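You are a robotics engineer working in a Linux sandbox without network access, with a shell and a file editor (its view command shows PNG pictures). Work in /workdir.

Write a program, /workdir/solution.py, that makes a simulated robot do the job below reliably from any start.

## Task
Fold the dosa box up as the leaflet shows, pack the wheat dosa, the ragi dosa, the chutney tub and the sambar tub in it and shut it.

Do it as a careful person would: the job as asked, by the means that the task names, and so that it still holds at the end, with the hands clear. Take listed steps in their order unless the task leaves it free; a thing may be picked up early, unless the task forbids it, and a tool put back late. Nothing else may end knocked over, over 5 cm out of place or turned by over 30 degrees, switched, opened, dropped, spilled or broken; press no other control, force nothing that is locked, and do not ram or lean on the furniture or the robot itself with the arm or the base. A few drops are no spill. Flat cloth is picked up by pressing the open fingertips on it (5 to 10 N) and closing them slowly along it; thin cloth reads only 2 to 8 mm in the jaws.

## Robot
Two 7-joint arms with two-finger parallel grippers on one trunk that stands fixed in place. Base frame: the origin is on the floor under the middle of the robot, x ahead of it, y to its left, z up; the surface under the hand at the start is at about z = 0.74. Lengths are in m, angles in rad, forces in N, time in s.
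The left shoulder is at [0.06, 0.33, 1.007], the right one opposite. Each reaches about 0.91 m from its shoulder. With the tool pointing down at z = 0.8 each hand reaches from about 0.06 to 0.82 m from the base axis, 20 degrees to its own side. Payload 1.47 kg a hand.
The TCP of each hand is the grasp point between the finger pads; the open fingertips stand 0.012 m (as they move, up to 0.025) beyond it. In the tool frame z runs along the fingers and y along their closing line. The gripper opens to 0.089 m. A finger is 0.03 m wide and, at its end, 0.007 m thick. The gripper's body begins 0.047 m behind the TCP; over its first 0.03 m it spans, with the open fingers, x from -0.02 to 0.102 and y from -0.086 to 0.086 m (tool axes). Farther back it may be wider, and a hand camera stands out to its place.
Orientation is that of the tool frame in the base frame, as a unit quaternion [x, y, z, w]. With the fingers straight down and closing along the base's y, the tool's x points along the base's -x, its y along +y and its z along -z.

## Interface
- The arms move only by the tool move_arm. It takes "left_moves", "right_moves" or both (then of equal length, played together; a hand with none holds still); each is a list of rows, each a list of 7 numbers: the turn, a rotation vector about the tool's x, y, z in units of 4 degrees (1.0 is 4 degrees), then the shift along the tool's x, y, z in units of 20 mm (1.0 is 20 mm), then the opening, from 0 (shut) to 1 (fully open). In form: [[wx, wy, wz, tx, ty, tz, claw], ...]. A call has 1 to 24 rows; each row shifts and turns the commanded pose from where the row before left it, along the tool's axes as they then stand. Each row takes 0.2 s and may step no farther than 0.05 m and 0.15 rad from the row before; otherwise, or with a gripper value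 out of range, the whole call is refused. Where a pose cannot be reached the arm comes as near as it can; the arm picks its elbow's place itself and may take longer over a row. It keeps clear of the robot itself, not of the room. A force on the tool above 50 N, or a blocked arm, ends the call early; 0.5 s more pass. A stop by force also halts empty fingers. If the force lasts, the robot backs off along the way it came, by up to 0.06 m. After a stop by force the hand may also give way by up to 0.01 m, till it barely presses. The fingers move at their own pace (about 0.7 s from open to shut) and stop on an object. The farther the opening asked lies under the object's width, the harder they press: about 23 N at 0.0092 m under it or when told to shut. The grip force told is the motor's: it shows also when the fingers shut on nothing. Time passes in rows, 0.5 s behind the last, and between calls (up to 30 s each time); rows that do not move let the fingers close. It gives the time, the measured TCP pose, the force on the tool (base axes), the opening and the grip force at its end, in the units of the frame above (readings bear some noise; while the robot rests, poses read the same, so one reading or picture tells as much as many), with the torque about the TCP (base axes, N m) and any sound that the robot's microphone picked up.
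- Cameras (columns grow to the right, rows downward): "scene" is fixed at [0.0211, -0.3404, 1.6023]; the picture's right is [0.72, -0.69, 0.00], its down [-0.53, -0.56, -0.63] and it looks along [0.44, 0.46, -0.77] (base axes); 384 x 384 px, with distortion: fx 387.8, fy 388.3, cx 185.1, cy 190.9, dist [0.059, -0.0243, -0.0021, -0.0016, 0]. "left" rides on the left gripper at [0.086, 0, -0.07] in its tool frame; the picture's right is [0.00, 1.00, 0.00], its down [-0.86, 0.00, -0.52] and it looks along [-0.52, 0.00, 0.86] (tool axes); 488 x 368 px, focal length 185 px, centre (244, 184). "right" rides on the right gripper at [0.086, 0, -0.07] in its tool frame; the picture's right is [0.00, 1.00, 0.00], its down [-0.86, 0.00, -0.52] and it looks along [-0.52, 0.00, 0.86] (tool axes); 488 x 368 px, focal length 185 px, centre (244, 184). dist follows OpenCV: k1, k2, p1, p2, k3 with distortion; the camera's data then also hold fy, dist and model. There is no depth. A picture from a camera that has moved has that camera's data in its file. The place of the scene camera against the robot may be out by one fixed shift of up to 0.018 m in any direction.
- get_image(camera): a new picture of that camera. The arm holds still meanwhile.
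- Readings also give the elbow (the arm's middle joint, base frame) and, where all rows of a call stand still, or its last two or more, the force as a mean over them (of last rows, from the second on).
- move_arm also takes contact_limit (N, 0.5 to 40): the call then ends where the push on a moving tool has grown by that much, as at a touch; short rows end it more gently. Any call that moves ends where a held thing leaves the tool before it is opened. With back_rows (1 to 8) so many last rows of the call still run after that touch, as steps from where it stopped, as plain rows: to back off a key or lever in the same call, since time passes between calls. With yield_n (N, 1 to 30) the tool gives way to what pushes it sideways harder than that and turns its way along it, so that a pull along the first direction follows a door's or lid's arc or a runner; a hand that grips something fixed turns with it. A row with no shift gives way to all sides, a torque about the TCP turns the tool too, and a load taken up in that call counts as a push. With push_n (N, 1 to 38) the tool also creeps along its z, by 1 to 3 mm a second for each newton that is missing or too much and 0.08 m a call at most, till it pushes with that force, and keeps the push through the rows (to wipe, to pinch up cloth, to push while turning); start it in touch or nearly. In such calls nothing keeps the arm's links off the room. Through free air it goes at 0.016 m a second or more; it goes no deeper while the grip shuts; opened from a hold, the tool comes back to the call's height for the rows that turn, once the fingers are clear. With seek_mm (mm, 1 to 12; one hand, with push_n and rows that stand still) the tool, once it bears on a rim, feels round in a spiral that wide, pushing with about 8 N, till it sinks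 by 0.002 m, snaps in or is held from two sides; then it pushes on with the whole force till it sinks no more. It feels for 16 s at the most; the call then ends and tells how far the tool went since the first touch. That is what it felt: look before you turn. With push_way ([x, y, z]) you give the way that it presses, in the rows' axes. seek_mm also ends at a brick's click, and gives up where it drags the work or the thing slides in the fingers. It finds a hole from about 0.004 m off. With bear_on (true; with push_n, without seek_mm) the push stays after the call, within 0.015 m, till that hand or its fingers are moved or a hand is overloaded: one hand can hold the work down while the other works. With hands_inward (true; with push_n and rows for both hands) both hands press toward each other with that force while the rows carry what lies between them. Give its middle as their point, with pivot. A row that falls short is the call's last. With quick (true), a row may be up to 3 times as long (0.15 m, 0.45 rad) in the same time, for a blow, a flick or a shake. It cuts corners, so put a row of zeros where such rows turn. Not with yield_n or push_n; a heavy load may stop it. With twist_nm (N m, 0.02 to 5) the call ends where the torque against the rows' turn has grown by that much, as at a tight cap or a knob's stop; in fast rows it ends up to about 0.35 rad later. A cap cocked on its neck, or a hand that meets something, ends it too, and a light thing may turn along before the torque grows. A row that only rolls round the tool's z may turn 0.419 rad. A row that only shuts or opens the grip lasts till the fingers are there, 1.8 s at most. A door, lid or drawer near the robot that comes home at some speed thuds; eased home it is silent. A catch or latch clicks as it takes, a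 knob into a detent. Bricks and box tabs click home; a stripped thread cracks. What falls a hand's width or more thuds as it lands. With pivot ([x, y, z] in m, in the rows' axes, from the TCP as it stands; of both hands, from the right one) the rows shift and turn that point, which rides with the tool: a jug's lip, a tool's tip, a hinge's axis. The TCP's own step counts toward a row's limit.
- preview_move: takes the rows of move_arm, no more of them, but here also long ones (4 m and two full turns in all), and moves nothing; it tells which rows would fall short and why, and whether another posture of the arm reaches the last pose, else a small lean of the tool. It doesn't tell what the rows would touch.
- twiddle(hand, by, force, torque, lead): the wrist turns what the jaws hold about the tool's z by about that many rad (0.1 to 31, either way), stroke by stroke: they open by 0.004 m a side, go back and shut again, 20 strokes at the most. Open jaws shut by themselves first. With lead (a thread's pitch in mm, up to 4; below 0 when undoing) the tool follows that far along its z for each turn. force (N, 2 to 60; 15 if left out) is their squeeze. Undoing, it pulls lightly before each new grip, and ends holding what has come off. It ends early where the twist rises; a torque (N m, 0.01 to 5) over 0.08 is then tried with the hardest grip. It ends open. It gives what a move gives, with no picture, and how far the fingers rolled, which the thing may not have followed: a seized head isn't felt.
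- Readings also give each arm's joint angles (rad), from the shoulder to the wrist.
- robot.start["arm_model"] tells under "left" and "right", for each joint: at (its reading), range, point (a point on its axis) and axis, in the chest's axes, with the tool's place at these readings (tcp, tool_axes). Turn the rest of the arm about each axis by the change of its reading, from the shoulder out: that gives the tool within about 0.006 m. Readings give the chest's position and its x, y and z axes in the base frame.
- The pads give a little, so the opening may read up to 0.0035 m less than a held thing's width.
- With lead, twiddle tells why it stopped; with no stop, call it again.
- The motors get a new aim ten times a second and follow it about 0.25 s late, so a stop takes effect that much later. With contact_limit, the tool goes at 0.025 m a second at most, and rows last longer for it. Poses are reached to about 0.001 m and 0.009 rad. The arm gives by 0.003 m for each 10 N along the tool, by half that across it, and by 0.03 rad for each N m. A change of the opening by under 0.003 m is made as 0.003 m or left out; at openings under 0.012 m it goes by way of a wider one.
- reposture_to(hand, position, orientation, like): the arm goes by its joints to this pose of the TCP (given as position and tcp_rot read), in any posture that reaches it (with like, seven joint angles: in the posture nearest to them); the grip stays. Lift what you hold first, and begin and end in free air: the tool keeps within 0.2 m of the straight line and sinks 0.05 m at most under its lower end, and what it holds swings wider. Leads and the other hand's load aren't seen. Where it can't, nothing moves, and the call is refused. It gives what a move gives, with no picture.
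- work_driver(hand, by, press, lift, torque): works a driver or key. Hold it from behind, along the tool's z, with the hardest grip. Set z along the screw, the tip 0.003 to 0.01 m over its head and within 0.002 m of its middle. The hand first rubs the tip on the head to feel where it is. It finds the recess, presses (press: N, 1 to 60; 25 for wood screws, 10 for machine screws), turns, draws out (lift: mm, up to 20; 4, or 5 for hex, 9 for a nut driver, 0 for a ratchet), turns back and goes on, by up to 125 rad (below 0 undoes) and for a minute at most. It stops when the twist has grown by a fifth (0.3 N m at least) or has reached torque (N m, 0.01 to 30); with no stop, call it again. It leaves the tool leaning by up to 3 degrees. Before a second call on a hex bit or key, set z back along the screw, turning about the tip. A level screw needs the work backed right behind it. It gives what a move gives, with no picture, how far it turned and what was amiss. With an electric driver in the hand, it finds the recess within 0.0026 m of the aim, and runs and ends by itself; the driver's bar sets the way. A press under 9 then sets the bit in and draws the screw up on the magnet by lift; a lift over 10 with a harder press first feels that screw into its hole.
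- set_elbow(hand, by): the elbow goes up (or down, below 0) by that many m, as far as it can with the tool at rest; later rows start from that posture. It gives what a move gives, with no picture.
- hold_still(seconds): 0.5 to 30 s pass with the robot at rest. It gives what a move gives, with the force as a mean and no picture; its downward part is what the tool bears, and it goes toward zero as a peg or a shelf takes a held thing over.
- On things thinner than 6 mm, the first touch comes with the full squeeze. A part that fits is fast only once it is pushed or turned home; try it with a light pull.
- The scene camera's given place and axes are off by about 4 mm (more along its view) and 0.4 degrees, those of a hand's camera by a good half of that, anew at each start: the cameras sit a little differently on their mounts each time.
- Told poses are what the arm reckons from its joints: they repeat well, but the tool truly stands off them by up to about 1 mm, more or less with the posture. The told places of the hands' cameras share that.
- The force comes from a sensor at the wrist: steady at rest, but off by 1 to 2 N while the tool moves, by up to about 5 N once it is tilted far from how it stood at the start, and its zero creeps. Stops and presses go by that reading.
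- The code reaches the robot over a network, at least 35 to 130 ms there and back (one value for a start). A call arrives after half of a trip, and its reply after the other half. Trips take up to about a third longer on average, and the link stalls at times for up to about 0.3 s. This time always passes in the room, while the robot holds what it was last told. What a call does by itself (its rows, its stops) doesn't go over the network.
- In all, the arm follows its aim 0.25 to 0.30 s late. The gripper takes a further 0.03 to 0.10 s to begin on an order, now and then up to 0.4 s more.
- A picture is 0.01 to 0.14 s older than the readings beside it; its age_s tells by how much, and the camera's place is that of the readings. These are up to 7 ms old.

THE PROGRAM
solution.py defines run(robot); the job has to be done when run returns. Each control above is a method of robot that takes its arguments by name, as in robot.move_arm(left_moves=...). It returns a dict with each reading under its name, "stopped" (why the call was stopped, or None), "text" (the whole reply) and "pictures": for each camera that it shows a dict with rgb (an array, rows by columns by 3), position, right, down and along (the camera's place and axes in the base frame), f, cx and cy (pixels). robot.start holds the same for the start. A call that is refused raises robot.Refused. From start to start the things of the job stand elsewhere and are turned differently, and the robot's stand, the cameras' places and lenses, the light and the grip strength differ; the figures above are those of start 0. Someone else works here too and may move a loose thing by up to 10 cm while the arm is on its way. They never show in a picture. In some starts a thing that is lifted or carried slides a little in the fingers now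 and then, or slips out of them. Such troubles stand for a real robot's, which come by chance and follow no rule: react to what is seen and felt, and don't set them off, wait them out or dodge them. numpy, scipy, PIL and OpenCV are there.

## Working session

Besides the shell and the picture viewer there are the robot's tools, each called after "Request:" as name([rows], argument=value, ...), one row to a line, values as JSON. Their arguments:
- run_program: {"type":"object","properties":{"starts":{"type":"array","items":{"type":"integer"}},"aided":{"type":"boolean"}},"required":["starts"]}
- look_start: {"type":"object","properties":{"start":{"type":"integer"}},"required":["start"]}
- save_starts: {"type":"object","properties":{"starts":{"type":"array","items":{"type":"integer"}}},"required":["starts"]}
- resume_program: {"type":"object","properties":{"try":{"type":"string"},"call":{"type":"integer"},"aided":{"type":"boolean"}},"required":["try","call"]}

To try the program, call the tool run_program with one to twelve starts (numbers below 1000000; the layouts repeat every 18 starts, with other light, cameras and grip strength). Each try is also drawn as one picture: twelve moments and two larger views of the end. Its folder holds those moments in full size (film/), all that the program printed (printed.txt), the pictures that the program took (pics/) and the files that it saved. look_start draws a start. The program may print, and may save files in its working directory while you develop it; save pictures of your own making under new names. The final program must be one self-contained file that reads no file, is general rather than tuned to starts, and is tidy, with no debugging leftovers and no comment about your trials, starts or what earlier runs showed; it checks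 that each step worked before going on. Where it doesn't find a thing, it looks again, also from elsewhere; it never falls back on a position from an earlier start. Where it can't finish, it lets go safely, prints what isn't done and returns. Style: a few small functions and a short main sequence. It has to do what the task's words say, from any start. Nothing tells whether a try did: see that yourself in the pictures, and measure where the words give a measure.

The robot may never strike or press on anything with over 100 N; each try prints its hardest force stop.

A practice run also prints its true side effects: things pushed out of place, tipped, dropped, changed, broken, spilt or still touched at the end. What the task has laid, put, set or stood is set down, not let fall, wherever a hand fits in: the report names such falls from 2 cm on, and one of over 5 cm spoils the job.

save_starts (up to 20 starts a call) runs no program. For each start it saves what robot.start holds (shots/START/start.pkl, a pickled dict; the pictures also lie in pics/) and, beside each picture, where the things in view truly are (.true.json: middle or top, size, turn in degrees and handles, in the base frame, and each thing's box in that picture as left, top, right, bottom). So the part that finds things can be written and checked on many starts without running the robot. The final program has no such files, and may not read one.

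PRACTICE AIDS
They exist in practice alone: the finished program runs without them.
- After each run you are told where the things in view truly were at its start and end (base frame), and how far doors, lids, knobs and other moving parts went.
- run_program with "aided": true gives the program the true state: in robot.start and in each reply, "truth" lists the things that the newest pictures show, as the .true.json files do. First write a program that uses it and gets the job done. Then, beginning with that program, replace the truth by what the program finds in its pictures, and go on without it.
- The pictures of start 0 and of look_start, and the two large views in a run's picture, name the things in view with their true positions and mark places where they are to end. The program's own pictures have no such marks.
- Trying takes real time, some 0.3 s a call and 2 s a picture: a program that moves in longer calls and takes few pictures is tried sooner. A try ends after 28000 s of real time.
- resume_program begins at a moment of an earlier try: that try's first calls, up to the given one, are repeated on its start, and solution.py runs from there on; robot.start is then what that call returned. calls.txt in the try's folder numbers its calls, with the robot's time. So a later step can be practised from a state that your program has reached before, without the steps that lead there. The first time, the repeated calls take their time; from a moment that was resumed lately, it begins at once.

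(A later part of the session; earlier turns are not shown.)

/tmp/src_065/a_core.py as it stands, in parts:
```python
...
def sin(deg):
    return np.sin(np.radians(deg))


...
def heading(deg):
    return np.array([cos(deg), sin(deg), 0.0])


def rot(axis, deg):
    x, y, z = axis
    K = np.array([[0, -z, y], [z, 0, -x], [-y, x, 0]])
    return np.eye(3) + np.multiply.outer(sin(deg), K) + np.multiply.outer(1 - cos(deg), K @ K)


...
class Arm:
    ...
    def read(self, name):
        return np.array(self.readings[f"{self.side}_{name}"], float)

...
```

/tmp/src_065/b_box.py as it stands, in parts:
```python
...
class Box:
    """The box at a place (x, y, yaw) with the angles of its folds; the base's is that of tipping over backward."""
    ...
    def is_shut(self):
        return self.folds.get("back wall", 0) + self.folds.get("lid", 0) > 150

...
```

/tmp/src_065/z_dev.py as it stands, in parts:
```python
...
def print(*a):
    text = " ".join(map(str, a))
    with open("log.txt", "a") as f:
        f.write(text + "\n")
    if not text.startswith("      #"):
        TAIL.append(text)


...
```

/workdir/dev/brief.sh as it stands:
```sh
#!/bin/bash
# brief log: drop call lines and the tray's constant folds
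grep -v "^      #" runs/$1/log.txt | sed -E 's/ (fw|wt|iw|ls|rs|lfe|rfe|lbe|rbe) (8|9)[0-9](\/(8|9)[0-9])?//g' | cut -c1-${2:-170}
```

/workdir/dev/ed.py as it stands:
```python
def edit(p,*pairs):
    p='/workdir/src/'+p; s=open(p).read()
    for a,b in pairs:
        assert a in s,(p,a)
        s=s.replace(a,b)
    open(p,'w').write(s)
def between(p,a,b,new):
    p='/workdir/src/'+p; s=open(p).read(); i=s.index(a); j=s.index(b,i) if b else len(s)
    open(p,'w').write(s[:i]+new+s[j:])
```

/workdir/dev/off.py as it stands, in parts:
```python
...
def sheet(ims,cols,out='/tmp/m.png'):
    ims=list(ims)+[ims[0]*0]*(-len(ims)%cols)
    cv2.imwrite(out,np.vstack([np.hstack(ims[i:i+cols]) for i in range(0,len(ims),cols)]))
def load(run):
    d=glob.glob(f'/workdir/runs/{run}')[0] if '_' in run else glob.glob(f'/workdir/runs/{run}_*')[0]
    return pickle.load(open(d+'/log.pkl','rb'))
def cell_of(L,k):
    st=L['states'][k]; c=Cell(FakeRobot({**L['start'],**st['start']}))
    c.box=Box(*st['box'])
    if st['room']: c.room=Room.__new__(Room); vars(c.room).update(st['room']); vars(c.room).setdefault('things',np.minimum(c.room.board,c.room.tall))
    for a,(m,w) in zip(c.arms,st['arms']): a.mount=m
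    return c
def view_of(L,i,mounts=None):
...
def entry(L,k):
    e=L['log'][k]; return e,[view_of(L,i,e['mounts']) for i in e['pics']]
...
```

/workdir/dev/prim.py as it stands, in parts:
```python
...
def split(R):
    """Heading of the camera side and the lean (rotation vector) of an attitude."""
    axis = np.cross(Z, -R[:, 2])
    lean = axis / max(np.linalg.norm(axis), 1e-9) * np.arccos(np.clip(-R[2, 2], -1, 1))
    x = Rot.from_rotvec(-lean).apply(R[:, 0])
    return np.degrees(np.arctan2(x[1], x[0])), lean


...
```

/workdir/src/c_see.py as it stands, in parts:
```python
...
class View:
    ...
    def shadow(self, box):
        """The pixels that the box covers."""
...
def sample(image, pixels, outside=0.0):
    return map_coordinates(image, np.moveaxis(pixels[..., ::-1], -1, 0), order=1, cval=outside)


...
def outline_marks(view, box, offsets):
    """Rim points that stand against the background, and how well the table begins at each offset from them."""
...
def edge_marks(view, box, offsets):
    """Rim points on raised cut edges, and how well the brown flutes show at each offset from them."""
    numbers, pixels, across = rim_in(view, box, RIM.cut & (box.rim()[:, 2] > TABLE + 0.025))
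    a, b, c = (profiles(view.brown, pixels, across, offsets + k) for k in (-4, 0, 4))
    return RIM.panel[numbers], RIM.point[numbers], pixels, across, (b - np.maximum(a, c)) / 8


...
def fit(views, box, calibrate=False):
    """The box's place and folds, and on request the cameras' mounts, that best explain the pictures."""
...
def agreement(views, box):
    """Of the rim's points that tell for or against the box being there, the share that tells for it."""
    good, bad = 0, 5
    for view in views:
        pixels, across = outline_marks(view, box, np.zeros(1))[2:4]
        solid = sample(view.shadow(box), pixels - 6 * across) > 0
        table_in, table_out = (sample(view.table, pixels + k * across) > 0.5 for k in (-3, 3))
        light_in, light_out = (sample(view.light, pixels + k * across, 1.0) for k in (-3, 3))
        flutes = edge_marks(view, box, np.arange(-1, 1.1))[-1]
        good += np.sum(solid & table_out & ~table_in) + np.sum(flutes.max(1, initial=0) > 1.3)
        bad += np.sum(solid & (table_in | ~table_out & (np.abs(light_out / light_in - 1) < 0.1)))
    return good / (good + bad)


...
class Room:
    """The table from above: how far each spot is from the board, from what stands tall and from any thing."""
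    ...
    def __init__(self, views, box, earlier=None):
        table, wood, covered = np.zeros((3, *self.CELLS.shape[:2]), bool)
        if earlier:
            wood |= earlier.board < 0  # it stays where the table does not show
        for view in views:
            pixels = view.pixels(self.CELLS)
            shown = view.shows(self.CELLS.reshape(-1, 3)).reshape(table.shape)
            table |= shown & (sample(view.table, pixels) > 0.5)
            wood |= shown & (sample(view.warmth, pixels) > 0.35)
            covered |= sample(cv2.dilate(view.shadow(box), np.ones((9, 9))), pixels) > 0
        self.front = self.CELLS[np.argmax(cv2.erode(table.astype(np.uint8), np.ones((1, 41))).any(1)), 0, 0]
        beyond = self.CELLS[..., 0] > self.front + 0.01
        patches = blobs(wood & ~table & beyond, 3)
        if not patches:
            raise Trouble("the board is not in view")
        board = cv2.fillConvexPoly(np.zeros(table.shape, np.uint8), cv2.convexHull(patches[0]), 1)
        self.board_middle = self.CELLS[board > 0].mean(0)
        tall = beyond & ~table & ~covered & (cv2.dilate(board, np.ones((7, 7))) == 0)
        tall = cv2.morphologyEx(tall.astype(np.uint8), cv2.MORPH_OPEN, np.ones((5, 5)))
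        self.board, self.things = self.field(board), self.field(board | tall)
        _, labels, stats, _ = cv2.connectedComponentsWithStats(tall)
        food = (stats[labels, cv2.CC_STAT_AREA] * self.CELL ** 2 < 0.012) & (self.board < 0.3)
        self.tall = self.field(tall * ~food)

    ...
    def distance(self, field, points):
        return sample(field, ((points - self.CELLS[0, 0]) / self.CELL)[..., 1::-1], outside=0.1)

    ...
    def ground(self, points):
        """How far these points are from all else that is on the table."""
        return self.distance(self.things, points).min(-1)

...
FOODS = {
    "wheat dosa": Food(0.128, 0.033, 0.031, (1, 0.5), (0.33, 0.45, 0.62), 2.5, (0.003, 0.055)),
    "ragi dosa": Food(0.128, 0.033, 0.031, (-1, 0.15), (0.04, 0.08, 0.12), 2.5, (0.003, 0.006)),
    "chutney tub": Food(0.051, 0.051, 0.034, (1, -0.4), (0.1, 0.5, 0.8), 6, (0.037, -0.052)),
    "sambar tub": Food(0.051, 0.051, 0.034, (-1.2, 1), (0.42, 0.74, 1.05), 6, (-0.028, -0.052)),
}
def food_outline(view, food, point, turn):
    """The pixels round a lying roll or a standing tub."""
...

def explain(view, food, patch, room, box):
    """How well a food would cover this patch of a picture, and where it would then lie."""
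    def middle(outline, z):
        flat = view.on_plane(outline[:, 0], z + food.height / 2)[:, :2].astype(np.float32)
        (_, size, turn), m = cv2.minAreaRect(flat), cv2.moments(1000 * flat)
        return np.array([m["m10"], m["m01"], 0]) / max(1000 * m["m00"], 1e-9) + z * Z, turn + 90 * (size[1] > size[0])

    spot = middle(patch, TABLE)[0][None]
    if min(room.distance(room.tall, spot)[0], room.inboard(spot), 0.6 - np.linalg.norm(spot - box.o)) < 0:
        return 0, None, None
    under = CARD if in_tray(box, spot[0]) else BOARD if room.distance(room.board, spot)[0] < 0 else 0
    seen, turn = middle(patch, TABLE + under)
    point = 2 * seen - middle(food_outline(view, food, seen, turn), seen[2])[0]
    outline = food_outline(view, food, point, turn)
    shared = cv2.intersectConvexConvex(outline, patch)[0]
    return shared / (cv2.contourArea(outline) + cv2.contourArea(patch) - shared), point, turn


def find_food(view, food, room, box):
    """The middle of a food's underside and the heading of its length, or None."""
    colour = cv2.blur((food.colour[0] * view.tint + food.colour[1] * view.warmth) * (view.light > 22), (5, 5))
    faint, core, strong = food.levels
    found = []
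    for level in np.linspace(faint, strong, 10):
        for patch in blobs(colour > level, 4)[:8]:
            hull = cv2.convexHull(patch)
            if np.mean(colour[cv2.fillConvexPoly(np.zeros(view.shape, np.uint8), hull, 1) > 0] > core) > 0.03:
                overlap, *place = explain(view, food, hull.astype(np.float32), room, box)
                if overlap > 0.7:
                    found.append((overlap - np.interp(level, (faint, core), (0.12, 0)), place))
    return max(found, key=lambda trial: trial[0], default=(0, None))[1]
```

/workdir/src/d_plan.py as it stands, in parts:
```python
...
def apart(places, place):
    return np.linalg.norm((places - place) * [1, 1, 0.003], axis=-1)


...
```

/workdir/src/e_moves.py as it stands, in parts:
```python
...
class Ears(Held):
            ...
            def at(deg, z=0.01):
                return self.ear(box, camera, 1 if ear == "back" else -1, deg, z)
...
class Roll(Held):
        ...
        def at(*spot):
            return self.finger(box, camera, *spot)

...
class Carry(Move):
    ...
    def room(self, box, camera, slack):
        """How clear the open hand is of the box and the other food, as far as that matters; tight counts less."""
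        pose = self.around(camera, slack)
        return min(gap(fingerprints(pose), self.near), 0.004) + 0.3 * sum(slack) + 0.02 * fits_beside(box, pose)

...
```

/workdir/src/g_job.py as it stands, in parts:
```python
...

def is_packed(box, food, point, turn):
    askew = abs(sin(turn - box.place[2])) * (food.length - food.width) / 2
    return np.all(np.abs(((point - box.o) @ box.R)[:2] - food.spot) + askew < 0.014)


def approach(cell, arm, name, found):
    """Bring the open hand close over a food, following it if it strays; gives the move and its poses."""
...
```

View /tmp/m.png

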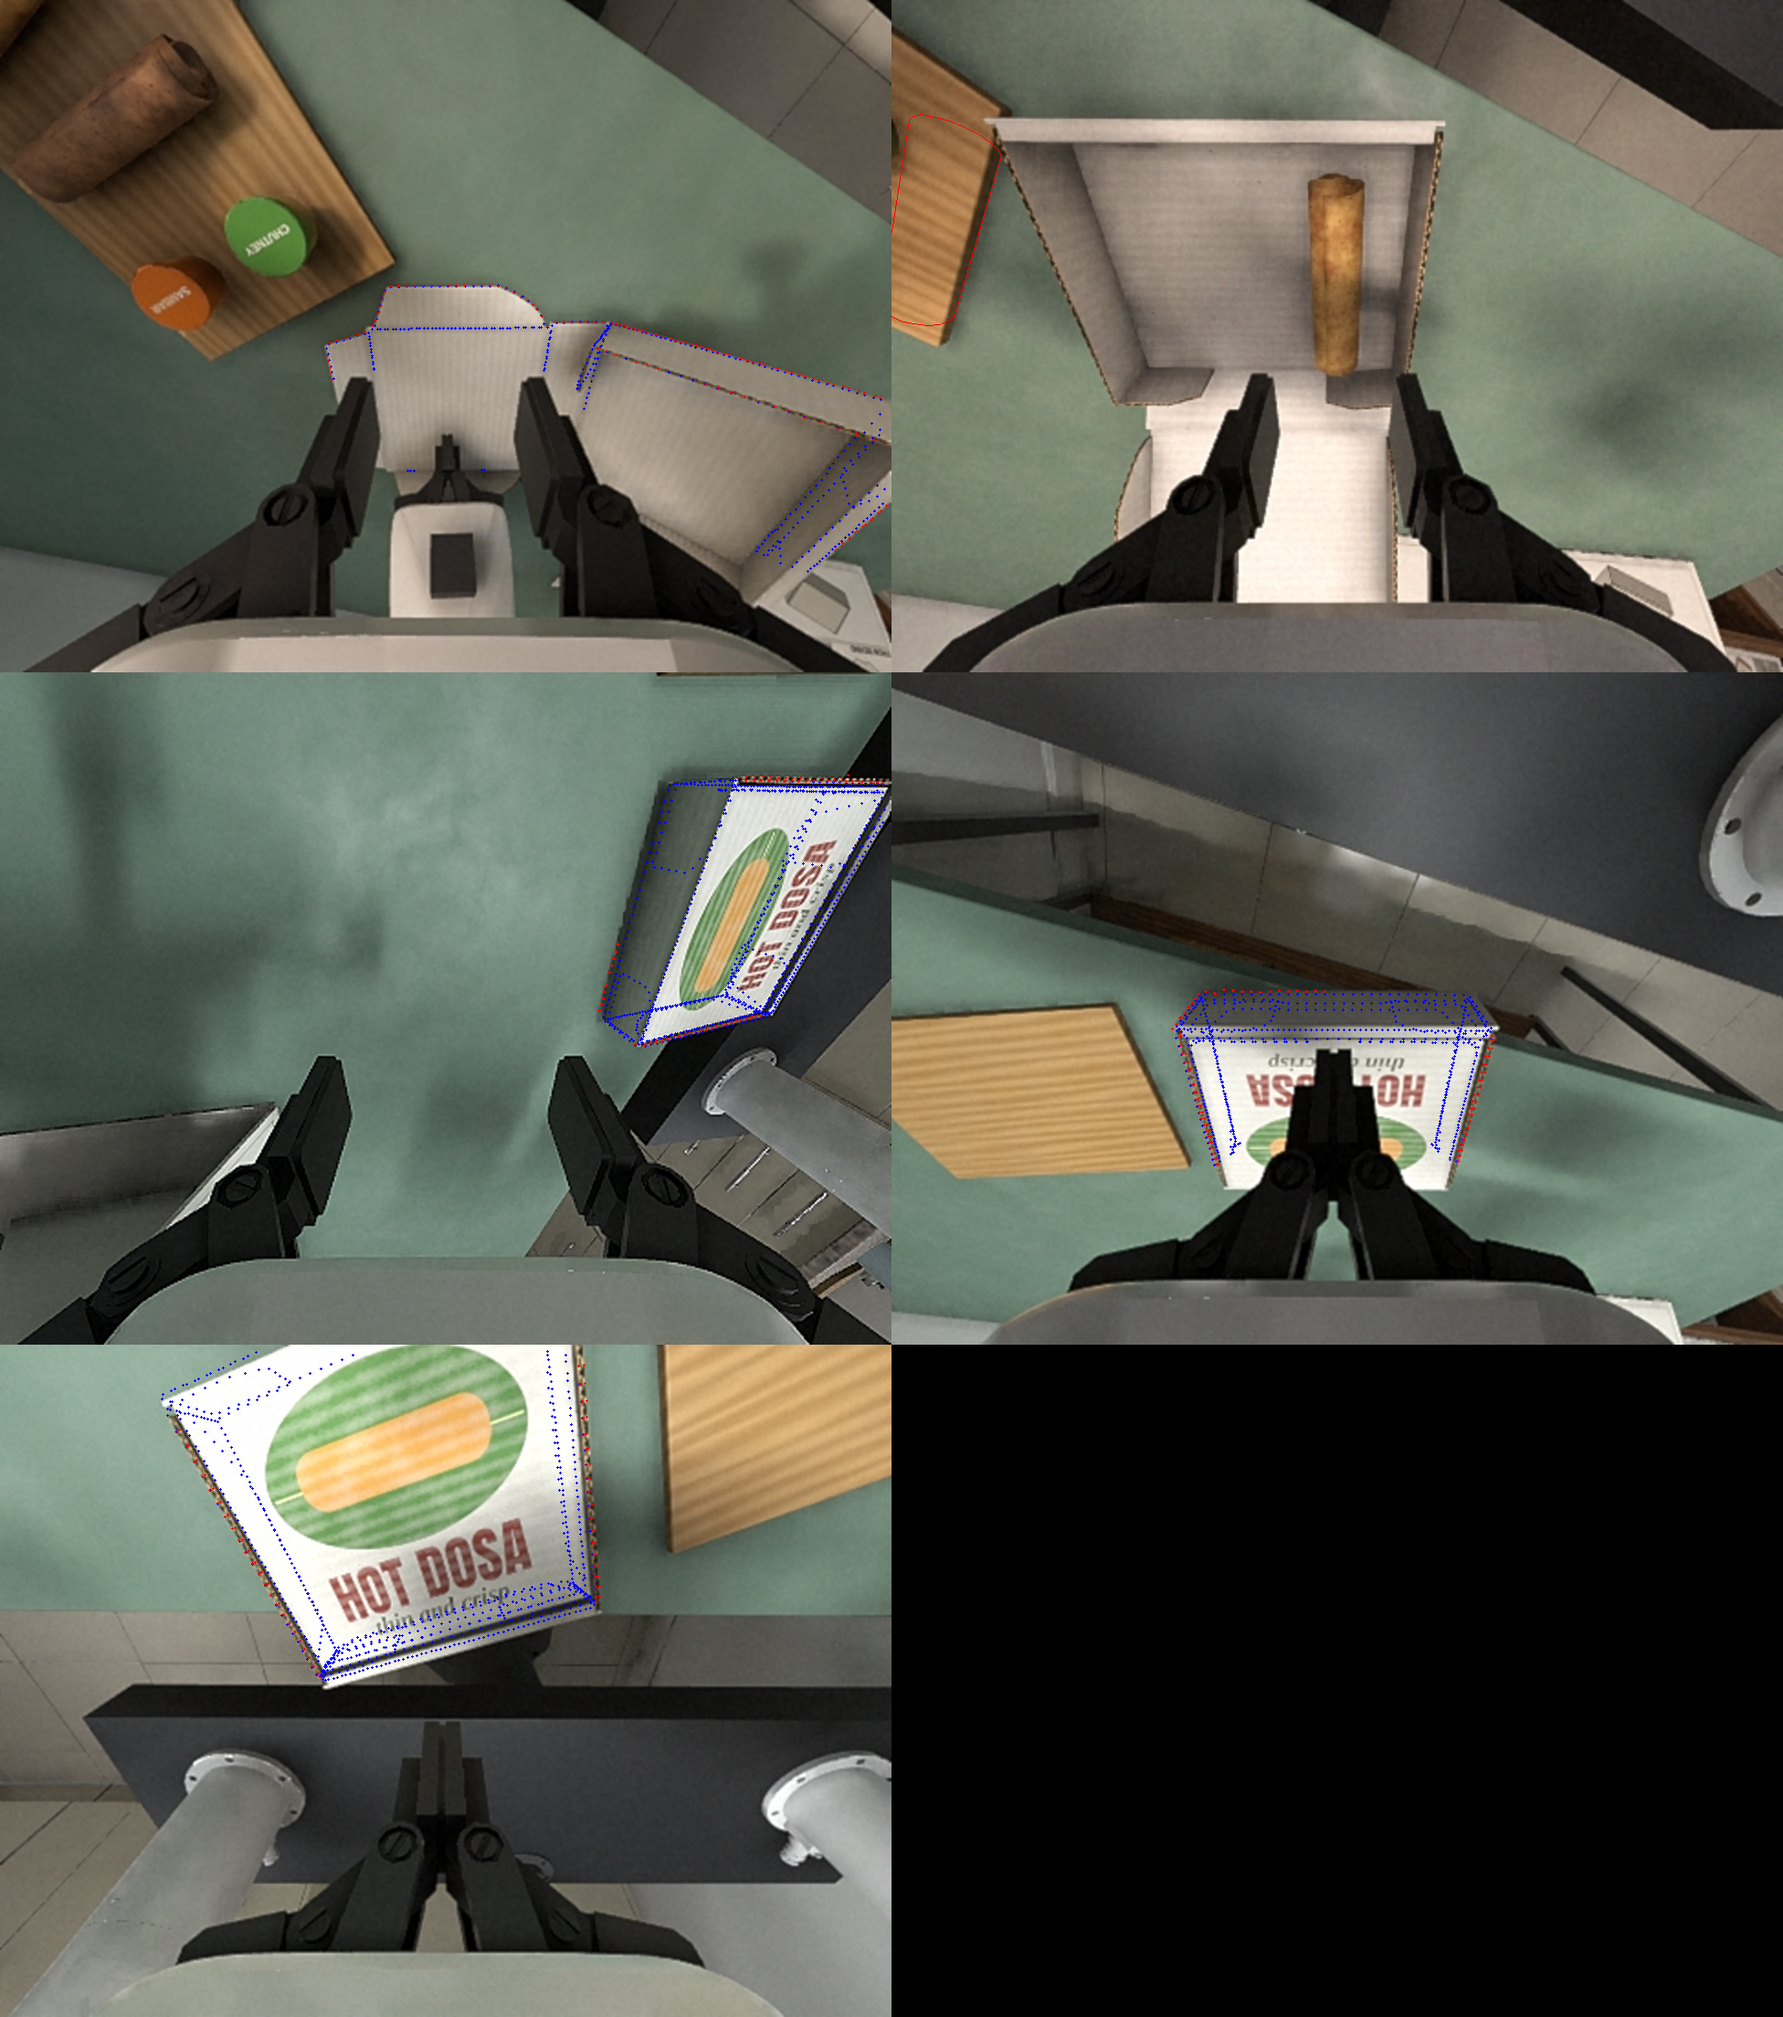

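```bash
cd /workdir && cat > /tmp/a.py <<'E'
exec(open('/workdir/dev/off.py').read())
L=load('069_start269'); e,vs=entry(L,32); b=Box(*e['post'])
T=[p['truth']['parts board'] for p in L['pics'] if 'parts board' in p['truth']]; print(T[0]); print(T[-1])
t=T[-1]; s=np.array(t['size'])/2
for i,j in product((-1,1),repeat=2):
    p=np.array(t['centre'])+rot(Z,t['yaw'])@[i*s[0],j*s[1],0]; print(p.round(3),((p-b.o)@b.R).round(3))
c=cell_of(L,2); print(L['states'].keys())
for u in (0.2,0.23,0.26,0.27,0.28): print(u,[round(float(c.room.ground(b.at(u,v,0)[None]))*1000) for v in (-.147,-.162,-.177)])
for k,p in enumerate(L['pics']):
    if 230<p['n']<245: print(p['n'],p['readings']['right_joint angles'],p['readings']['right_position'])
E
OMP_NUM_THREADS=1 python /tmp/a.py; ls runs/069_start269 runs/069_start269/film; sed -n 186,200p runs/069_start269/log.txt | cut -c1-250
```

```text
{'name': 'parts board', 'centre': [0.452, -0.146, 0.745], 'size': [0.2, 0.26, 0.01], 'yaw': -37.0, 'tilt': 0, 'foot_top_z': [0.74, 0.75]}
{'name': 'parts board', 'centre': [0.452, -0.146, 0.745], 'size': [0.2, 0.26, 0.01], 'yaw': -37.0, 'tilt': 0, 'foot_top_z': [0.74, 0.75]}
[ 0.294 -0.19   0.745] [ 0.386 -0.389  0.005]
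[0.45  0.018 0.745] [ 0.265 -0.159  0.005]
[ 0.454 -0.31   0.745] [ 0.563 -0.296  0.005]
[ 0.61  -0.102  0.745] [ 0.442 -0.065  0.005]
dict_keys([0, 1, 2])
0.2 [78, 75, 75]
0.23 [49, 45, 45]
0.26 [22, 16, 16]
0.27 [13, 7, 7]
0.28 [5, -7, -7]
232 [0.707, 0.241, 0.098, 1.838, -0.026, 1.063, -2.761] [0.4333, 0.0519, 0.9343]
238 [0.707, 0.239, 0.098, 1.838, -0.026, 1.063, -2.759] [0.4325, 0.0517, 0.9347]
runs/069_start269:
calls.txt
film
film.png
log.pkl
log.txt
pics
printed.txt
solution.py

runs/069_start269/film:
00_0s.png
01_25s.png
02_57s.png
03_97s.png
04_123s.png
05_160s.png
06_218s.png
07_271s.png
08_336s.png
09_421s.png
10_559s.png
11_663s.png
      #227 l [228.8 152.5 192.4] [ 0.1 -0.2  0.1] w 50.0 g 0.1 o [-0. -0. -0.]
      #230 r [ 227.5 -159.8  194. ] [ 0.3 -0.1 -0.1] w 49.6 g 0.0 o [-0. -0.  0.]
      #231 l [227.   51.9 194.2] [-0.1 -0.2  0. ] w 0.0 g 20.2 o [ 0. -0. -0.]
  #232 t478 track[31] (0.481 0.325 -64.8) err [ 0.2 -2.8  0.4] TIP 39/38 fw 90 wt 90/90 iw 90 bw 39/38 ls 90/89 lfe 90 lbe 83/85 lw 90/90 rs 90/90 rfe 90 rbe 83/85
 > Crease right wing: right (False, 0) aid ((0.2275, 0.045), 90)  (#232)
      #233 l [228.3  49.9  32.1] [-0.4 -0.1  0.4] w 0.0 g 19.9 o [ 0. -0. -0.]
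      #234 l [226.8  48.8  28.9] [-2.4 -5.2 34.4] w 0.0 g 22.0 o [ 0. -0.  0.]
      #235 l [226.7  48.5  28.8] [ 1.2  1.1 30.7] w 0.0 g 21.5 o [ 0. -0. -0.]
      #236 l [226.8  48.4  28.8] [-0.5  0.8 34. ] w 0.0 g 22.0 o [ 0. -0. -0.]
      #237 l [226.6  48.3  28.8] [ 1.1  3.  32.5] w 0.0 g 22.2 o [ 0. -0.  0.]
  #238 t486 track[32] (0.481 0.325 -64.8) err [-0.2 -2.7  0.4] TIP 39/38 fw 90 wt 90/90 iw 90 bw 39/38 ls 90/89 lfe 90 lbe 83/85 lw 90/90 rs 90/90 rfe 90 rbe 83/85
      #239 r [ 228.6 -162.6   28.9] [0.  0.3 0.1] w 49.6 g 0.0 o [ 1.  3. 33.]
      #240 r [ 228.7 -162.4   25.5] [0.  0.3 0. ] w 49.6 g 0.1 o [ 1.  3. 32.]
Trying again: the fingers did not come down on the table
      #241 r [ 228.  -162.2  159. ] [ 0.  -0.2 -0.1] w 49.6 g 0.1 o [ 1.  3. 33.]
```

```bash
cd /workdir && cat dev/agree_test.py; cat dev/food_test.py; cat dev/track_test.py
```

```text
exec(open('/workdir/dev/off.py').read())
from multiprocessing import Pool
def one(run):
    L=load(run); rng=np.random.default_rng(0); used={i for e in L['log'] for i in e['pics']}; rows=[]; last=None
    seq=sorted([(e['pics'][0],e) for e in L['log'] if e['pics']],key=lambda a:a[0])
    for i in range(len(L['pics'])):
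        for j,e in seq:
            if j==i and 'post' in e: last=e
        if last is None or (i in used and i%5): continue
        v=view_of(L,i,last['mounts']); b=Box(*last['post']); f=fit([v],b); wrong=[]
        for _ in range(3):
            w=fit([v],Box(b.place+heading(rng.uniform(0,360))*rng.uniform(.02,.08)+Z*rng.normal(0,5),b.folds))
            if apart(w.place,b.place)>.012: wrong.append(agreement([v],w))
        rows.append((i not in used,agreement([v],f),max(wrong,default=0),apart(f.place,b.place)*1000,i))
    r=np.array(rows); h=r[r[:,0]>0]; o=r[r[:,0]==0]
    return '%s in hand %s wrong %s moved %s | other low %s wrong high %s'%(run,h[:,1].round(2),h[:,2].round(2),h[:,3].round(),np.sort(o[:,1])[:3].round(2),np.sort(o[:,2])[-3:].round(2))
for s in Pool(2).map(one,sys.argv[1:],1): print(s)
exec(open('/workdir/dev/off.py').read())
from multiprocessing import Pool
def one(run):
    L=load(run); out=[]
    if 3 not in L['states']: return out
    c=cell_of(L,3); n0=L['states'][3]['n']
    for k,e in enumerate(L['log']):
        if e['tag']!='food': continue
        i=e['pics'][0]; v=view_of(L,i,e['mounts']); box=Box(*e['prior'])
        for n,f in FOODS.items():
            t=v.truth.get(n); r=find_food(v,f,c.room,box)
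            if not t:
                if r: out.append((run,k,i,n,False,np.array([99,99,0])))
                continue
            p=np.r_[t['centre'][:2],t['foot_top_z'][0]]
            if p[2]>.76: continue
            P=p+np.array([(x*f.length/2,y*f.width/2,f.height*.8) for x in (-1,0,1) for y in (-1,1)])@rot(Z,t['yaw']).T
            d=p-v.eye; vis=v.shows(P).all() and -d[2]/np.linalg.norm(d)>.75
            out.append((run,k,i,n,vis,None if not r else np.r_[((r[0]-p)@rot(Z,t['yaw']))[:2]*1000,(r[1]-t['yaw']+90)%180-90 if 'dosa' in n else 0]))
    return out
R=sum(Pool(2).map(one,sys.argv[1:],1),[])
for n in FOODS:
    a=[r for r in R if r[3]==n and r[4]]; E=np.array([r[5] for r in a if r[5] is not None]); ok=np.hypot(*E[:,:2].T)<12
    print(n,'visible',len(a),'found',len(E),'ok',ok.sum(),'mean',E[ok].mean(0).round(1),'sd',E[ok].std(0).round(1),'max',np.abs(E[ok]).max(0).round(1))
    print('   missed',[(r[0][4:],r[2]) for r in a if r[5] is None][:12])
    print('   wrong',[(r[0][4:],r[2],bool(r[4]),r[5].round().tolist()) for r in R if r[3]==n and r[5] is not None and np.hypot(*r[5][:2])>12][:10])
exec(open('/workdir/dev/off.py').read())
rng=np.random.default_rng(0); A=[];B=[]
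for run in sys.argv[1:]:
    L=load(run)
    for k,e in enumerate(L['log']):
        if e['tag']!='track': continue
        e,vs=entry(L,k); b=Box(*e['prior'])
        for n,a in e['unsure'].items(): b=scan(vs,b,n,a)
        b=fit(vs,b); a=agreement(vs,b); A.append(a)
        t=rng.uniform(0,360); m=Box(b.place+heading(t)*rng.uniform(.02,.1)+Z*rng.uniform(-10,10),b.folds)
        f=fit(vs,m); w=agreement(vs,f); off=np.linalg.norm(f.rim()-b.rim(),axis=1).max()
        if off>.006: B.append(w)
        if a<.7 or (w>.5 and off>.006): print(run,k,'true %.2f'%a,'moved %.2f'%w,'off %.0f'%(off*1000))
print(np.percentile(A,[0,5,25,50]).round(2),np.percentile(B,[50,75,95,100]).round(2))
```

```bash
cd /workdir && cat > dev/board_test.py <<'E'
exec(open('/workdir/dev/off.py').read())
from multiprocessing import Pool
import os
def one(run):
    L=load(run); T=[p['truth']['parts board'] for p in L['pics'] if 'parts board' in p['truth']][0]
    s=np.array(T['size'])/2; P=lambda i,j:np.array(T['centre'])+rot(Z,T['yaw'])@[i*s[0],j*s[1],0]
    C=np.array([P(i,j) for i,j in product((-1,1),repeat=2)]); M=np.array([P(*k) for k in ((1,0),(-1,0),(0,1),(0,-1))])
    room=None; out=[]
    for k,e in enumerate(L['log']):
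        if e['tag'] in ('survey','bearings'):
            m=e['mounts'] if k else L['log'][1]['mounts']
            vs=[view_of(L,i,m) for i in (e['pics'][:2])]
            room=Room(vs,Box(*e['post']),room)
            out.append(np.r_[room.distance(room.board,C),room.distance(room.board,M)]*1000)
    out=np.array(out)
    return run,out[:,:4].max().round(),out[:,:4].min().round(),out[:,4:].max().round(),out[:,4:].min().round()
runs=[d.split('/')[-1] for a in sys.argv[1:] for d in sorted(glob.glob('/workdir/runs/%s_*'%a))]
for r in Pool(2).map(one,runs,1): print(*r)
E
OMP_NUM_THREADS=1 python dev/board_test.py 069 065
```

```text
069_start246 58.0 2.0 2.0 -8.0
069_start250 13.0 -7.0 2.0 -10.0
069_start254 9.0 -1.0 -0.0 -20.0
069_start255 10.0 4.0 2.0 -9.0
069_start258 24.0 3.0 5.0 -15.0
069_start259 50.0 5.0 -1.0 -8.0
069_start262 10.0 -4.0 4.0 -13.0
069_start264 56.0 -0.0 2.0 -8.0
069_start265 11.0 1.0 4.0 -17.0
069_start267 9.0 2.0 7.0 -7.0
069_start268 14.0 7.0 2.0 -10.0
069_start269 13.0 5.0 1.0 -9.0
065_start217 11.0 -18.0 3.0 -17.0
065_start235 12.0 -19.0 7.0 -17.0
065_start236 14.0 -1.0 8.0 -20.0
065_start237 10.0 4.0 3.0 -8.0
065_start238 37.0 3.0 2.0 -10.0
065_start239 51.0 -2.0 -0.0 -9.0
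065_start240 20.0 3.0 -0.0 -18.0
065_start241 18.0 5.0 3.0 -11.0
065_start242 57.0 6.0 5.0 -5.0
065_start243 13.0 -5.0 3.0 -8.0
065_start253 12.0 -19.0 3.0 -18.0
065_start271 12.0 -14.0 3.0 -16.0
```

```bash
cd /workdir && python - <<'E'
exec(open('/workdir/dev/ed.py').read())
edit('c_see.py',("""        board = cv2.fillConvexPoly(np.zeros(table.shape, np.uint8), cv2.convexHull(patches[0]), 1)
""","""        corners = np.round(cv2.boxPoints(cv2.minAreaRect(patches[0]))).astype(np.int32)
        board = cv2.fillConvexPoly(np.zeros(table.shape, np.uint8), corners, 1)
"""))
E
sed -i 's/return run,out\[:,:4\].max().round().*/return run,out[:,:4].max(1).round(),out[:,4:].min(1).round()/' dev/board_test.py
OMP_NUM_THREADS=1 python dev/board_test.py 069 065
```

```text
069_start246 [ 5.  5. -4. -4. -4. -4.] [-8. -8. -8. -8. -8. -8.]
069_start250 [-1.  1. -1.  5.  5.] [-10. -10. -10. -10. -10.]
069_start254 [-4. -4.  3.  3.  3.] [-16. -16. -23. -21. -21.]
069_start255 [4. 4. 0. 2. 2.] [-11. -11.  -9.  -9.  -9.]
069_start258 [5. 3. 5. 7. 5. 7.] [-12. -12. -18. -19. -20. -22.]
069_start259 [ 5.  5.  5. -5.  5. -5.] [-10. -10.  -9. -10. -10. -10.]
069_start262 [5. 5. 3. 3. 5.] [-13. -13.  -8.  -8. -10.]
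069_start264 [ 1.  1.  5.  5. -3.  5.  5. -3.  5.] [ -8.  -8.  -6.  -6.  -6. -11. -11.  -8. -15.]
069_start265 [7. 7. 5. 0. 5.] [-13. -13. -14. -18. -14.]
069_start267 [8. 8. 8. 8. 8.] [-7. -7. -7. -7. -7.]
069_start268 [ 5.  5. -1.  5.  5.] [ -6.  -6. -10. -11. -11.]
069_start269 [1. 1. 1. 1. 1. 1. 1. 6.] [ -9. -10.  -9.  -9.  -9.  -9.  -9.  -9.]
065_start217 [ 6.  5.  5. -2.  1.  5. -2. -2. -2.] [-15. -16. -22. -18. -18. -27. -21. -21. -14.]
065_start235 [ 5.  5.  5. -2. -2. -2. -2.  5. -2.] [-21. -25. -21. -21. -21. -21. -20. -21. -14.]
065_start236 [ 7.  7.  3. -2.  3.] [-16. -16. -21. -21. -21.]
065_start237 [5. 5. 4. 0. 0.] [-6. -6. -9. -9. -9.]
065_start238 [1. 1. 2. 2. 3.] [ -6.  -6. -12. -12. -12.]
065_start239 [0. 0. 0. 0. 0.] [-9. -9. -9. -9. -9.]
065_start240 [ 5.  5.  1.  1.  5. -3. -3.] [-15. -18. -16. -18. -18. -12. -12.]
065_start241 [5. 5. 5. 5. 5.] [-12. -12.  -8. -11. -11.]
065_start242 [9. 9. 4. 4. 4.] [-9. -9. -7. -8. -8.]
065_start243 [6. 6. 2. 2. 2.] [ -8. -12.  -8.  -8.  -8.]
065_start253 [ 8.  8.  5. -2.  5.  5.  5. -2. -2.] [-21. -21. -22. -20. -21. -23. -21. -22. -14.]
065_start271 [6. 1. 6. 1. 5. 1. 5. 7. 6.] [-17. -17. -22. -22. -17. -17. -22. -21. -15.]
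```

```bash
cd /workdir && cat > dev/agree2.py <<'E'
exec(open('/workdir/dev/off.py').read())
from multiprocessing import Pool
def terms(view,box):
    pixels, across = outline_marks(view, box, np.zeros(1))[2:4]
    solid = sample(view.shadow(box), pixels - 6 * across) > 0
    ti, to = (sample(view.table, pixels + k * across) > 0.5 for k in (-3, 3))
    li, lo = (sample(view.light, pixels + k * across, 1.0) for k in (-3, 3))
    gi, go = (sample(view.green, pixels + k * across, 1.0) for k in (-3, 3))
    ni, no = (sample(cv2.blur(view.tint,(3,3)), pixels + k * across, 1.0) for k in (-3, 3))
    fl = edge_marks(view, box, np.arange(-1, 1.1))[-1]
    return dict(solid=solid,ti=ti,to=to,li=li,lo=lo,gi=gi,go=go,ni=ni,no=no,fl=np.sum(fl.max(1, initial=0) > 1.3))
def one(run):
    L=load(run); rng=np.random.default_rng(0); rows=[]
    for k,e in enumerate(L['log']):
        if e['tag'] not in('track','survey'): continue
        b=Box(*e['post'])
        if not b.is_shut() and k%3: continue
        e,vs=entry(L,k); b=fit(vs,b); wrong=[]
        for _ in range(2):
            w=fit(vs,Box(b.place+heading(rng.uniform(0,360))*rng.uniform(.02,.08)+Z*rng.normal(0,5),b.folds))
            if apart(w.place,b.place)>.012: wrong.append([terms(v,w) for v in vs])
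        rows.append((run,k,b.is_shut(),[terms(v,b) for v in vs],wrong))
    return rows
runs=[d.split('/')[-1] for a in sys.argv[1:] for d in sorted(glob.glob('/workdir/runs/%s_*'%a))]
pickle.dump(sum(Pool(2).map(one,runs,1),[]),open('/tmp/agree.pkl','wb'))
E
time OMP_NUM_THREADS=1 timeout 570 python dev/agree2.py 069 067 065
```

```text
real	3m7.954s
user	6m3.128s
sys	0m0.692s
```

```bash
cd /workdir && cat > /tmp/a.py <<'E'
import pickle,numpy as np
R=pickle.load(open('/tmp/agree.pkl','rb'))
def A(ts,f):
    g,b=0,5
    for t in ts:
        x,y=f(**t); g+=x; b+=y
    return g/(g+b)
def f0(solid,ti,to,li,lo,gi,go,ni,no,fl): return np.sum(solid&to&~ti)+fl, np.sum(solid&(ti|~to&(np.abs(lo/li-1)<.1)))
def f1(solid,ti,to,li,lo,gi,go,ni,no,fl):
    same=np.abs(lo/li-1)<.1
    return np.sum(solid&to&~ti)+fl, np.sum(solid&(ti&(go-gi<.2*go)|~to&same))
def f2(solid,ti,to,li,lo,gi,go,ni,no,fl):
    same=np.abs(lo/li-1)<.1; ti=ti&(go-gi<.25*go)
    return np.sum(solid&to&~ti)+fl, np.sum(solid&(ti|~to&same))
def f3(solid,ti,to,li,lo,gi,go,ni,no,fl):
    same=np.abs(lo/li-1)<.1; ti=ti&(go-gi<.25*go)
    return np.sum(solid&to&~ti)+fl, np.sum(solid&(ti|~to&same&(li>70)))
def f4(solid,ti,to,li,lo,gi,go,ni,no,fl):
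    same=np.abs(lo/li-1)<.1; ti=ti&(go-gi<.25*go)
    return np.sum(solid&to&~ti)+fl+.5*np.sum(solid&~to&~ti&(li>1.5*lo)), np.sum(solid&(ti|~to&same&(li>70)))
def f5(solid,ti,to,li,lo,gi,go,ni,no,fl):
    same=np.abs(lo/li-1)<.1
    return np.sum(solid&to&~ti)+fl, np.sum(solid&(ti|~to&same)&(li>70))
for f in (f0,f1,f2,f3,f4,f5):
    for sh in (False,True):
        T=np.array([A(r[3],f) for r in R if r[2]==sh]); W=np.array([A(w,f) for r in R if r[2]==sh for w in r[4]])
        print(f.__name__,sh,len(T),'true',np.sort(T)[:6].round(2),np.percentile(T,[10,50]).round(2),len(W),'wrong',np.percentile(W,[50,90,95]).round(2),np.sort(W)[-6:].round(2))
for r in sorted(R,key=lambda r:A(r[3],f0))[:8]:
    print(r[:3],round(A(r[3],f0),2),[(int(np.sum(t['solid']&t['to']&~t['ti'])),int(t['fl']),int(np.sum(t['solid']&t['ti'])),int(np.sum(t['solid']&~t['ti']&~t['to']&(abs(t['lo']/t['li']-1)<.1)))) for t in r[3]])
t=[r for r in R if r[0]=='069_start264' and r[1]==80][0][3][0]; m=t['solid']&t['ti']
for k in ('li','lo','gi','go'): print(k,t[k][m].round()[::3])
for k in ('ni','no'): print(k,t[k][m].round(2)[::3])
E
python /tmp/a.py
```

```text
f0 False 601 true [0.62 0.75 0.78 0.79 0.8  0.8 ] [0.91 0.96] 998 wrong [0.11 0.5  0.58] [0.81 0.83 0.85 0.86 0.9  0.9 ]
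f0 True 106 true [0.55 0.57 0.57 0.58 0.64 0.67] [0.71 0.93] 146 wrong [0.17 0.5  0.58] [0.59 0.62 0.63 0.63 0.65 0.73]
f1 False 601 true [0.78 0.8  0.8  0.81 0.81 0.81] [0.93 0.96] 998 wrong [0.11 0.53 0.6 ] [0.83 0.84 0.86 0.86 0.9  0.92]
f1 True 106 true [0.67 0.78 0.78 0.79 0.8  0.8 ] [0.82 0.94] 146 wrong [0.17 0.51 0.58] [0.62 0.62 0.63 0.64 0.66 0.73]
f2 False 601 true [0.78 0.8  0.8  0.81 0.81 0.81] [0.93 0.96] 998 wrong [0.12 0.54 0.62] [0.83 0.84 0.86 0.86 0.9  0.92]
f2 True 106 true [0.7  0.78 0.79 0.79 0.8  0.8 ] [0.83 0.94] 146 wrong [0.2  0.52 0.58] [0.62 0.63 0.64 0.65 0.66 0.73]
f3 False 601 true [0.78 0.8  0.8  0.81 0.81 0.82] [0.93 0.96] 998 wrong [0.12 0.54 0.63] [0.84 0.85 0.86 0.88 0.91 0.92]
f3 True 106 true [0.77 0.8  0.8  0.81 0.81 0.81] [0.85 0.95] 146 wrong [0.22 0.52 0.61] [0.64 0.65 0.66 0.73 0.85 0.9 ]
f4 False 601 true [0.8  0.82 0.84 0.85 0.85 0.85] [0.93 0.96] 998 wrong [0.14 0.56 0.64] [0.85 0.86 0.86 0.88 0.91 0.92]
f4 True 106 true [0.79 0.81 0.82 0.82 0.83 0.83] [0.86 0.95] 146 wrong [0.24 0.55 0.62] [0.65 0.65 0.66 0.73 0.86 0.92]
f5 False 601 true [0.78 0.8  0.8  0.8  0.81 0.81] [0.93 0.96] 998 wrong [0.11 0.54 0.61] [0.84 0.85 0.85 0.88 0.9  0.91]
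f5 True 106 true [0.74 0.78 0.8  0.8  0.82 0.83] [0.86 0.95] 146 wrong [0.18 0.51 0.59] [0.63 0.63 0.65 0.73 0.85 0.9 ]
('069_start264', 87, np.True_) 0.55 [(27, 45, 82, 4), (24, 23, 4, 3)]
('069_start264', 85, np.True_) 0.57 [(23, 50, 82, 0), (28, 22, 2, 3)]
('069_start264', 83, np.True_) 0.57 [(44, 52, 86, 10), (43, 7, 0, 8)]
('069_start264', 80, np.True_) 0.58 [(40, 54, 82, 48), (90, 20, 28, 12), (55, 43, 13, 27)]
('069_start259', 12, False) 0.62 [(53, 36, 49, 1)]
('067_start251', 80, np.True_) 0.64 [(29, 25, 76, 33), (122, 26, 0, 0)]
('069_start264', 82, np.True_) 0.67 [(40, 44, 80, 3), (100, 35, 0, 19)]
('067_start247', 78, np.True_) 0.69 [(27, 32, 72, 0), (74, 39, 0, 0)]
li [ 65.  67.  63.  61.  61.  57.  62.  59.  60.  57.  63.  96. 101.  94.
  59.  55.  52.  56.  58.  58.  59.  64.  68.  65.  86.  73.  99.  76.]
lo [103.  76.  75.  71.  57.  57.  58.  52.  45.  49. 120. 109. 110.  77.
  58.  49.  53.  54.  55.  59.  73.  67.  70.  93.  79.  86.  83.  82.]
gi [10. 10. 10.  9. 10.  7.  8. 11.  8.  9. 10. 14. 15. 15. 12.  8.  8. 12.
 10. 11.  7. 11. 11. 10. 13. 12. 15. 11.]
go [22. 16. 13. 13.  7. 10. 12.  8.  9.  6. 24. 23. 26. 18. 13.  8.  8. 11.
  9. 11. 14. 14. 15. 19. 17. 19. 16. 18.]
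ni [0.18 0.16 0.16 0.16 0.18 0.13 0.14 0.19 0.15 0.18 0.19 0.15 0.15 0.16
 0.21 0.17 0.16 0.21 0.17 0.19 0.14 0.17 0.17 0.16 0.15 0.17 0.17 0.16]
no [0.22 0.22 0.19 0.19 0.14 0.19 0.2  0.16 0.21 0.15 0.21 0.22 0.25 0.24
 0.23 0.17 0.16 0.19 0.18 0.19 0.19 0.21 0.21 0.22 0.23 0.23 0.21 0.23]
```

```bash
cd /workdir && python - <<'E'
exec(open('/workdir/dev/ed.py').read())
edit('c_see.py',("""        light_in, light_out = (sample(view.light, pixels + k * across, 1.0) for k in (-3, 3))
""","""        light_in, light_out = (sample(view.light, pixels + k * across, 1.0) for k in (-3, 3))
        green_in, green_out = (sample(view.green, pixels + k * across) for k in (-3, 3))
        table_in &= green_in > 0.75 * green_out  # a wall in the shade takes on some of the table's green
"""),
("""def explain(view""","""def is_packed(box, food, point, turn):
    askew = abs(sin(turn - box.place[2])) * (food.length - food.width) / 2
    return np.all(np.abs(((point - box.o) @ box.R)[:2] - food.spot) + askew < 0.014)


def explain(view"""),
("""            hull = cv2.convexHull(patch)
            if np.mean(colour[cv2.fillConvexPoly(np.zeros(view.shape, np.uint8), hull, 1) > 0] > core) > 0.03:
                overlap, *place = explain(view, food, hull.astype(np.float32), room, box)
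                if overlap > 0.7:
                    found.append((overlap - np.interp(level, (faint, core), (0.12, 0)), place))
""","""            hull = cv2.convexHull(patch)
            whole = np.all((hull > 0) & (hull < np.subtract(view.shape[::-1], 1)))
            if whole and np.mean(colour[cv2.fillConvexPoly(np.zeros(view.shape, np.uint8), hull, 1) > 0] > core) > 0.03:
                overlap, *place = explain(view, food, hull.astype(np.float32), room, box)
                if overlap > 0.7:
                    found.append((overlap - np.interp(level, (faint, core), (0.12, 0)), place))
"""))
edit('g_job.py',("""def is_packed(box, food, point, turn):
    askew = abs(sin(turn - box.place[2])) * (food.length - food.width) / 2
    return np.all(np.abs(((point - box.o) @ box.R)[:2] - food.spot) + askew < 0.014)


""",""))
E
sed -i 's/^R=sum(Pool(2).map(one,sys.argv\[1:\],1),\[\])/runs=[d.split("\/")[-1] for a in sys.argv[1:] for d in sorted(glob.glob("\/workdir\/runs\/%s*"%a))]\nR=sum(Pool(2).map(one,runs,1),[])/' dev/food_test.py
time OMP_NUM_THREADS=1 timeout 570 python dev/food_test.py 069 067 065
```

```text
wheat dosa visible 431 found 431 ok 431 mean [-0.2 -0.3 -0.1] sd [2.  1.7 0.5] max [7.3 6.5 2.3]
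   missed []
   wrong [('start258', 84, False, [-139.0, -400.0, -19.0]), ('start258', 84, False, [-139.0, -400.0, -19.0]), ('start258', 84, False, [-139.0, -400.0, -19.0]), ('start258', 84, False, [-139.0, -400.0, -19.0]), ('start238', 71, False, [-112.0, 455.0, 47.0]), ('start240', 77, False, [2.0, 504.0, 12.0])]
ragi dosa visible 415 found 415 ok 415 mean [ 0.2 -0.   0.2] sd [2.  1.8 0.7] max [6.5 5.3 4.2]
   missed []
   wrong [('start246', 61, False, [-16.0, 3.0, 3.0]), ('start246', 61, False, [-16.0, 3.0, 3.0]), ('start246', 61, False, [-16.0, 3.0, 3.0]), ('start246', 61, False, [-16.0, 3.0, 3.0]), ('start246', 64, False, [-216.0, -325.0, -20.0]), ('start246', 65, False, [-210.0, -327.0, -19.0]), ('start255', 60, False, [-17.0, -0.0, 2.0]), ('start255', 60, False, [-17.0, -0.0, 2.0]), ('start255', 60, False, [-17.0, -0.0, 2.0]), ('start255', 60, False, [-17.0, -0.0, 2.0])]
chutney tub visible 492 found 491 ok 491 mean [ 0.2 -0.1  0. ] sd [3.  2.6 0. ] max [9.4 7.3 0. ]
   missed [('start244', 58)]
   wrong [('start289', 81, False, [-13.0, -5.0, 0.0]), ('start289', 82, False, [-13.0, -5.0, 0.0])]
sambar tub visible 439 found 435 ok 435 mean [-0.4 -0.4  0. ] sd [2.1 1.9 0. ] max [7.6 5.4 0. ]
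   missed [('start259', 63), ('start264', 58), ('start246', 62), ('start241', 58)]
   wrong [('start236', 59, False, [26.0, 5.0, 0.0])]
real	0m27.969s
user	0m52.992s
sys	0m0.949s
```

```bash
cd /workdir && cat > /tmp/a.py <<'E'
exec(open('/workdir/dev/off.py').read())
ims=[]
for run,i,n in (('069_start258',84,'wheat dosa'),('065_start238',71,'wheat dosa'),('065_start240',77,'wheat dosa'),('069_start246',64,'ragi dosa'),('069_start246',61,'ragi dosa'),('065_start236',59,'sambar tub')):
    L=load(run); c=cell_of(L,3); e=[e for e in L['log'] if e['tag']=='food' and e['pics'][0]==i][0]
    v=view_of(L,i,e['mounts']); r=find_food(v,FOODS[n],c.room,Box(*e['prior'])); im=np.ascontiguousarray(v.rgb[...,::-1])
    cv2.polylines(im,[np.round(food_outline(v,FOODS[n],*r)).astype(np.int32)],True,(0,0,255),1); ims.append(im); print(run,r)
sheet(ims,3)
E
OMP_NUM_THREADS=1 python /tmp/a.py; dev/brief.sh 069_start246 | grep -B8 -A8 Trying
```

```text
069_start258 [array([ 0.65012997, -0.18749991,  0.7503    ]), 54.410980224609375]
065_start238 [array([ 0.61518208, -0.14184063,  0.7503    ]), 68.41984558105469]
065_start240 [array([ 0.61208827, -0.14416747,  0.7503    ]), 43.44450378417969]
069_start246 [array([0.54362522, 0.2578569 , 0.7403    ]), 0.1138257160782814]
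069_start246 [array([ 0.46857553, -0.11846168,  0.7503    ]), 22.669530868530273]
065_start236 [array([ 0.4523054, -0.0698695,  0.7503   ]), 72.75275421142578]
  #342 t667 track[47] (0.376 0.215 25.6) err [-0.2  1.5 -0.4] TIP 0 bw 36/35 l -2 f 62 lw 91/90 rw 90
  #343 food[48] wheat dosa (array([0.356, 0.27 , 0.743]), 26) true ([0.357, 0.269, 0.758], 26.0, 0)
  #344 food[49] ragi dosa (array([0.537, 0.259, 0.74 ]), 1) true ([0.452, -0.121, 0.765], -160.0, 0)
  #349 food[50] ragi dosa None true ([0.452, -0.121, 0.765], -160.0, 0)
  #351 food[51] ragi dosa None true ([0.452, -0.121, 0.765], -160.0, 0)
  #353 food[52] ragi dosa None true ([0.452, -0.121, 0.765], -160.0, 0)
  #355 food[53] ragi dosa None true ([0.452, -0.121, 0.765], -160.0, 0)
  #357 food[54] ragi dosa None true ([0.452, -0.121, 0.765], -160.0, 0)
Trying again: the food is not where it was
  #363 t689 survey[55] (0.375 0.213 25.4) err [-1.9 -0.1 -0.6] TIP 0 bw 35 l -2/-1 f 62 lw 89/90 rw 90/88
  #367 t701 track[56] (0.376 0.213 25.4) err [-1.  -0.4 -0.6] TIP 0 bw 36/35 l -3/-1 f 62 lw 90 rw 90/88
 > Slide [ 0.3753  0.2056 25.4017]: left (-1, 0) aid None  (#367)
  #373 t709 track[57] (0.376 0.205 25.6) err [-0.1 -0.8 -0.4] TIP 0 bw 36/35 l -3/-1 f 62 lw 90 rw 90/88
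  #374 food[58] ragi dosa (array([ 0.45 , -0.124,  0.75 ]), 20) true ([0.452, -0.121, 0.765], -160.0, 0)
  #381 food[59] ragi dosa (array([ 0.455, -0.122,  0.75 ]), 20) true ([0.452, -0.121, 0.765], -160.0, 0)
  #381 food[60] wheat dosa None true ([0.357, 0.261, 0.758], 26.0, 0)
  #381 food[61] chutney tub (array([ 0.529, -0.194,  0.75 ]), 46) true ([0.529, -0.191, 0.767], -158.0, 0)
```

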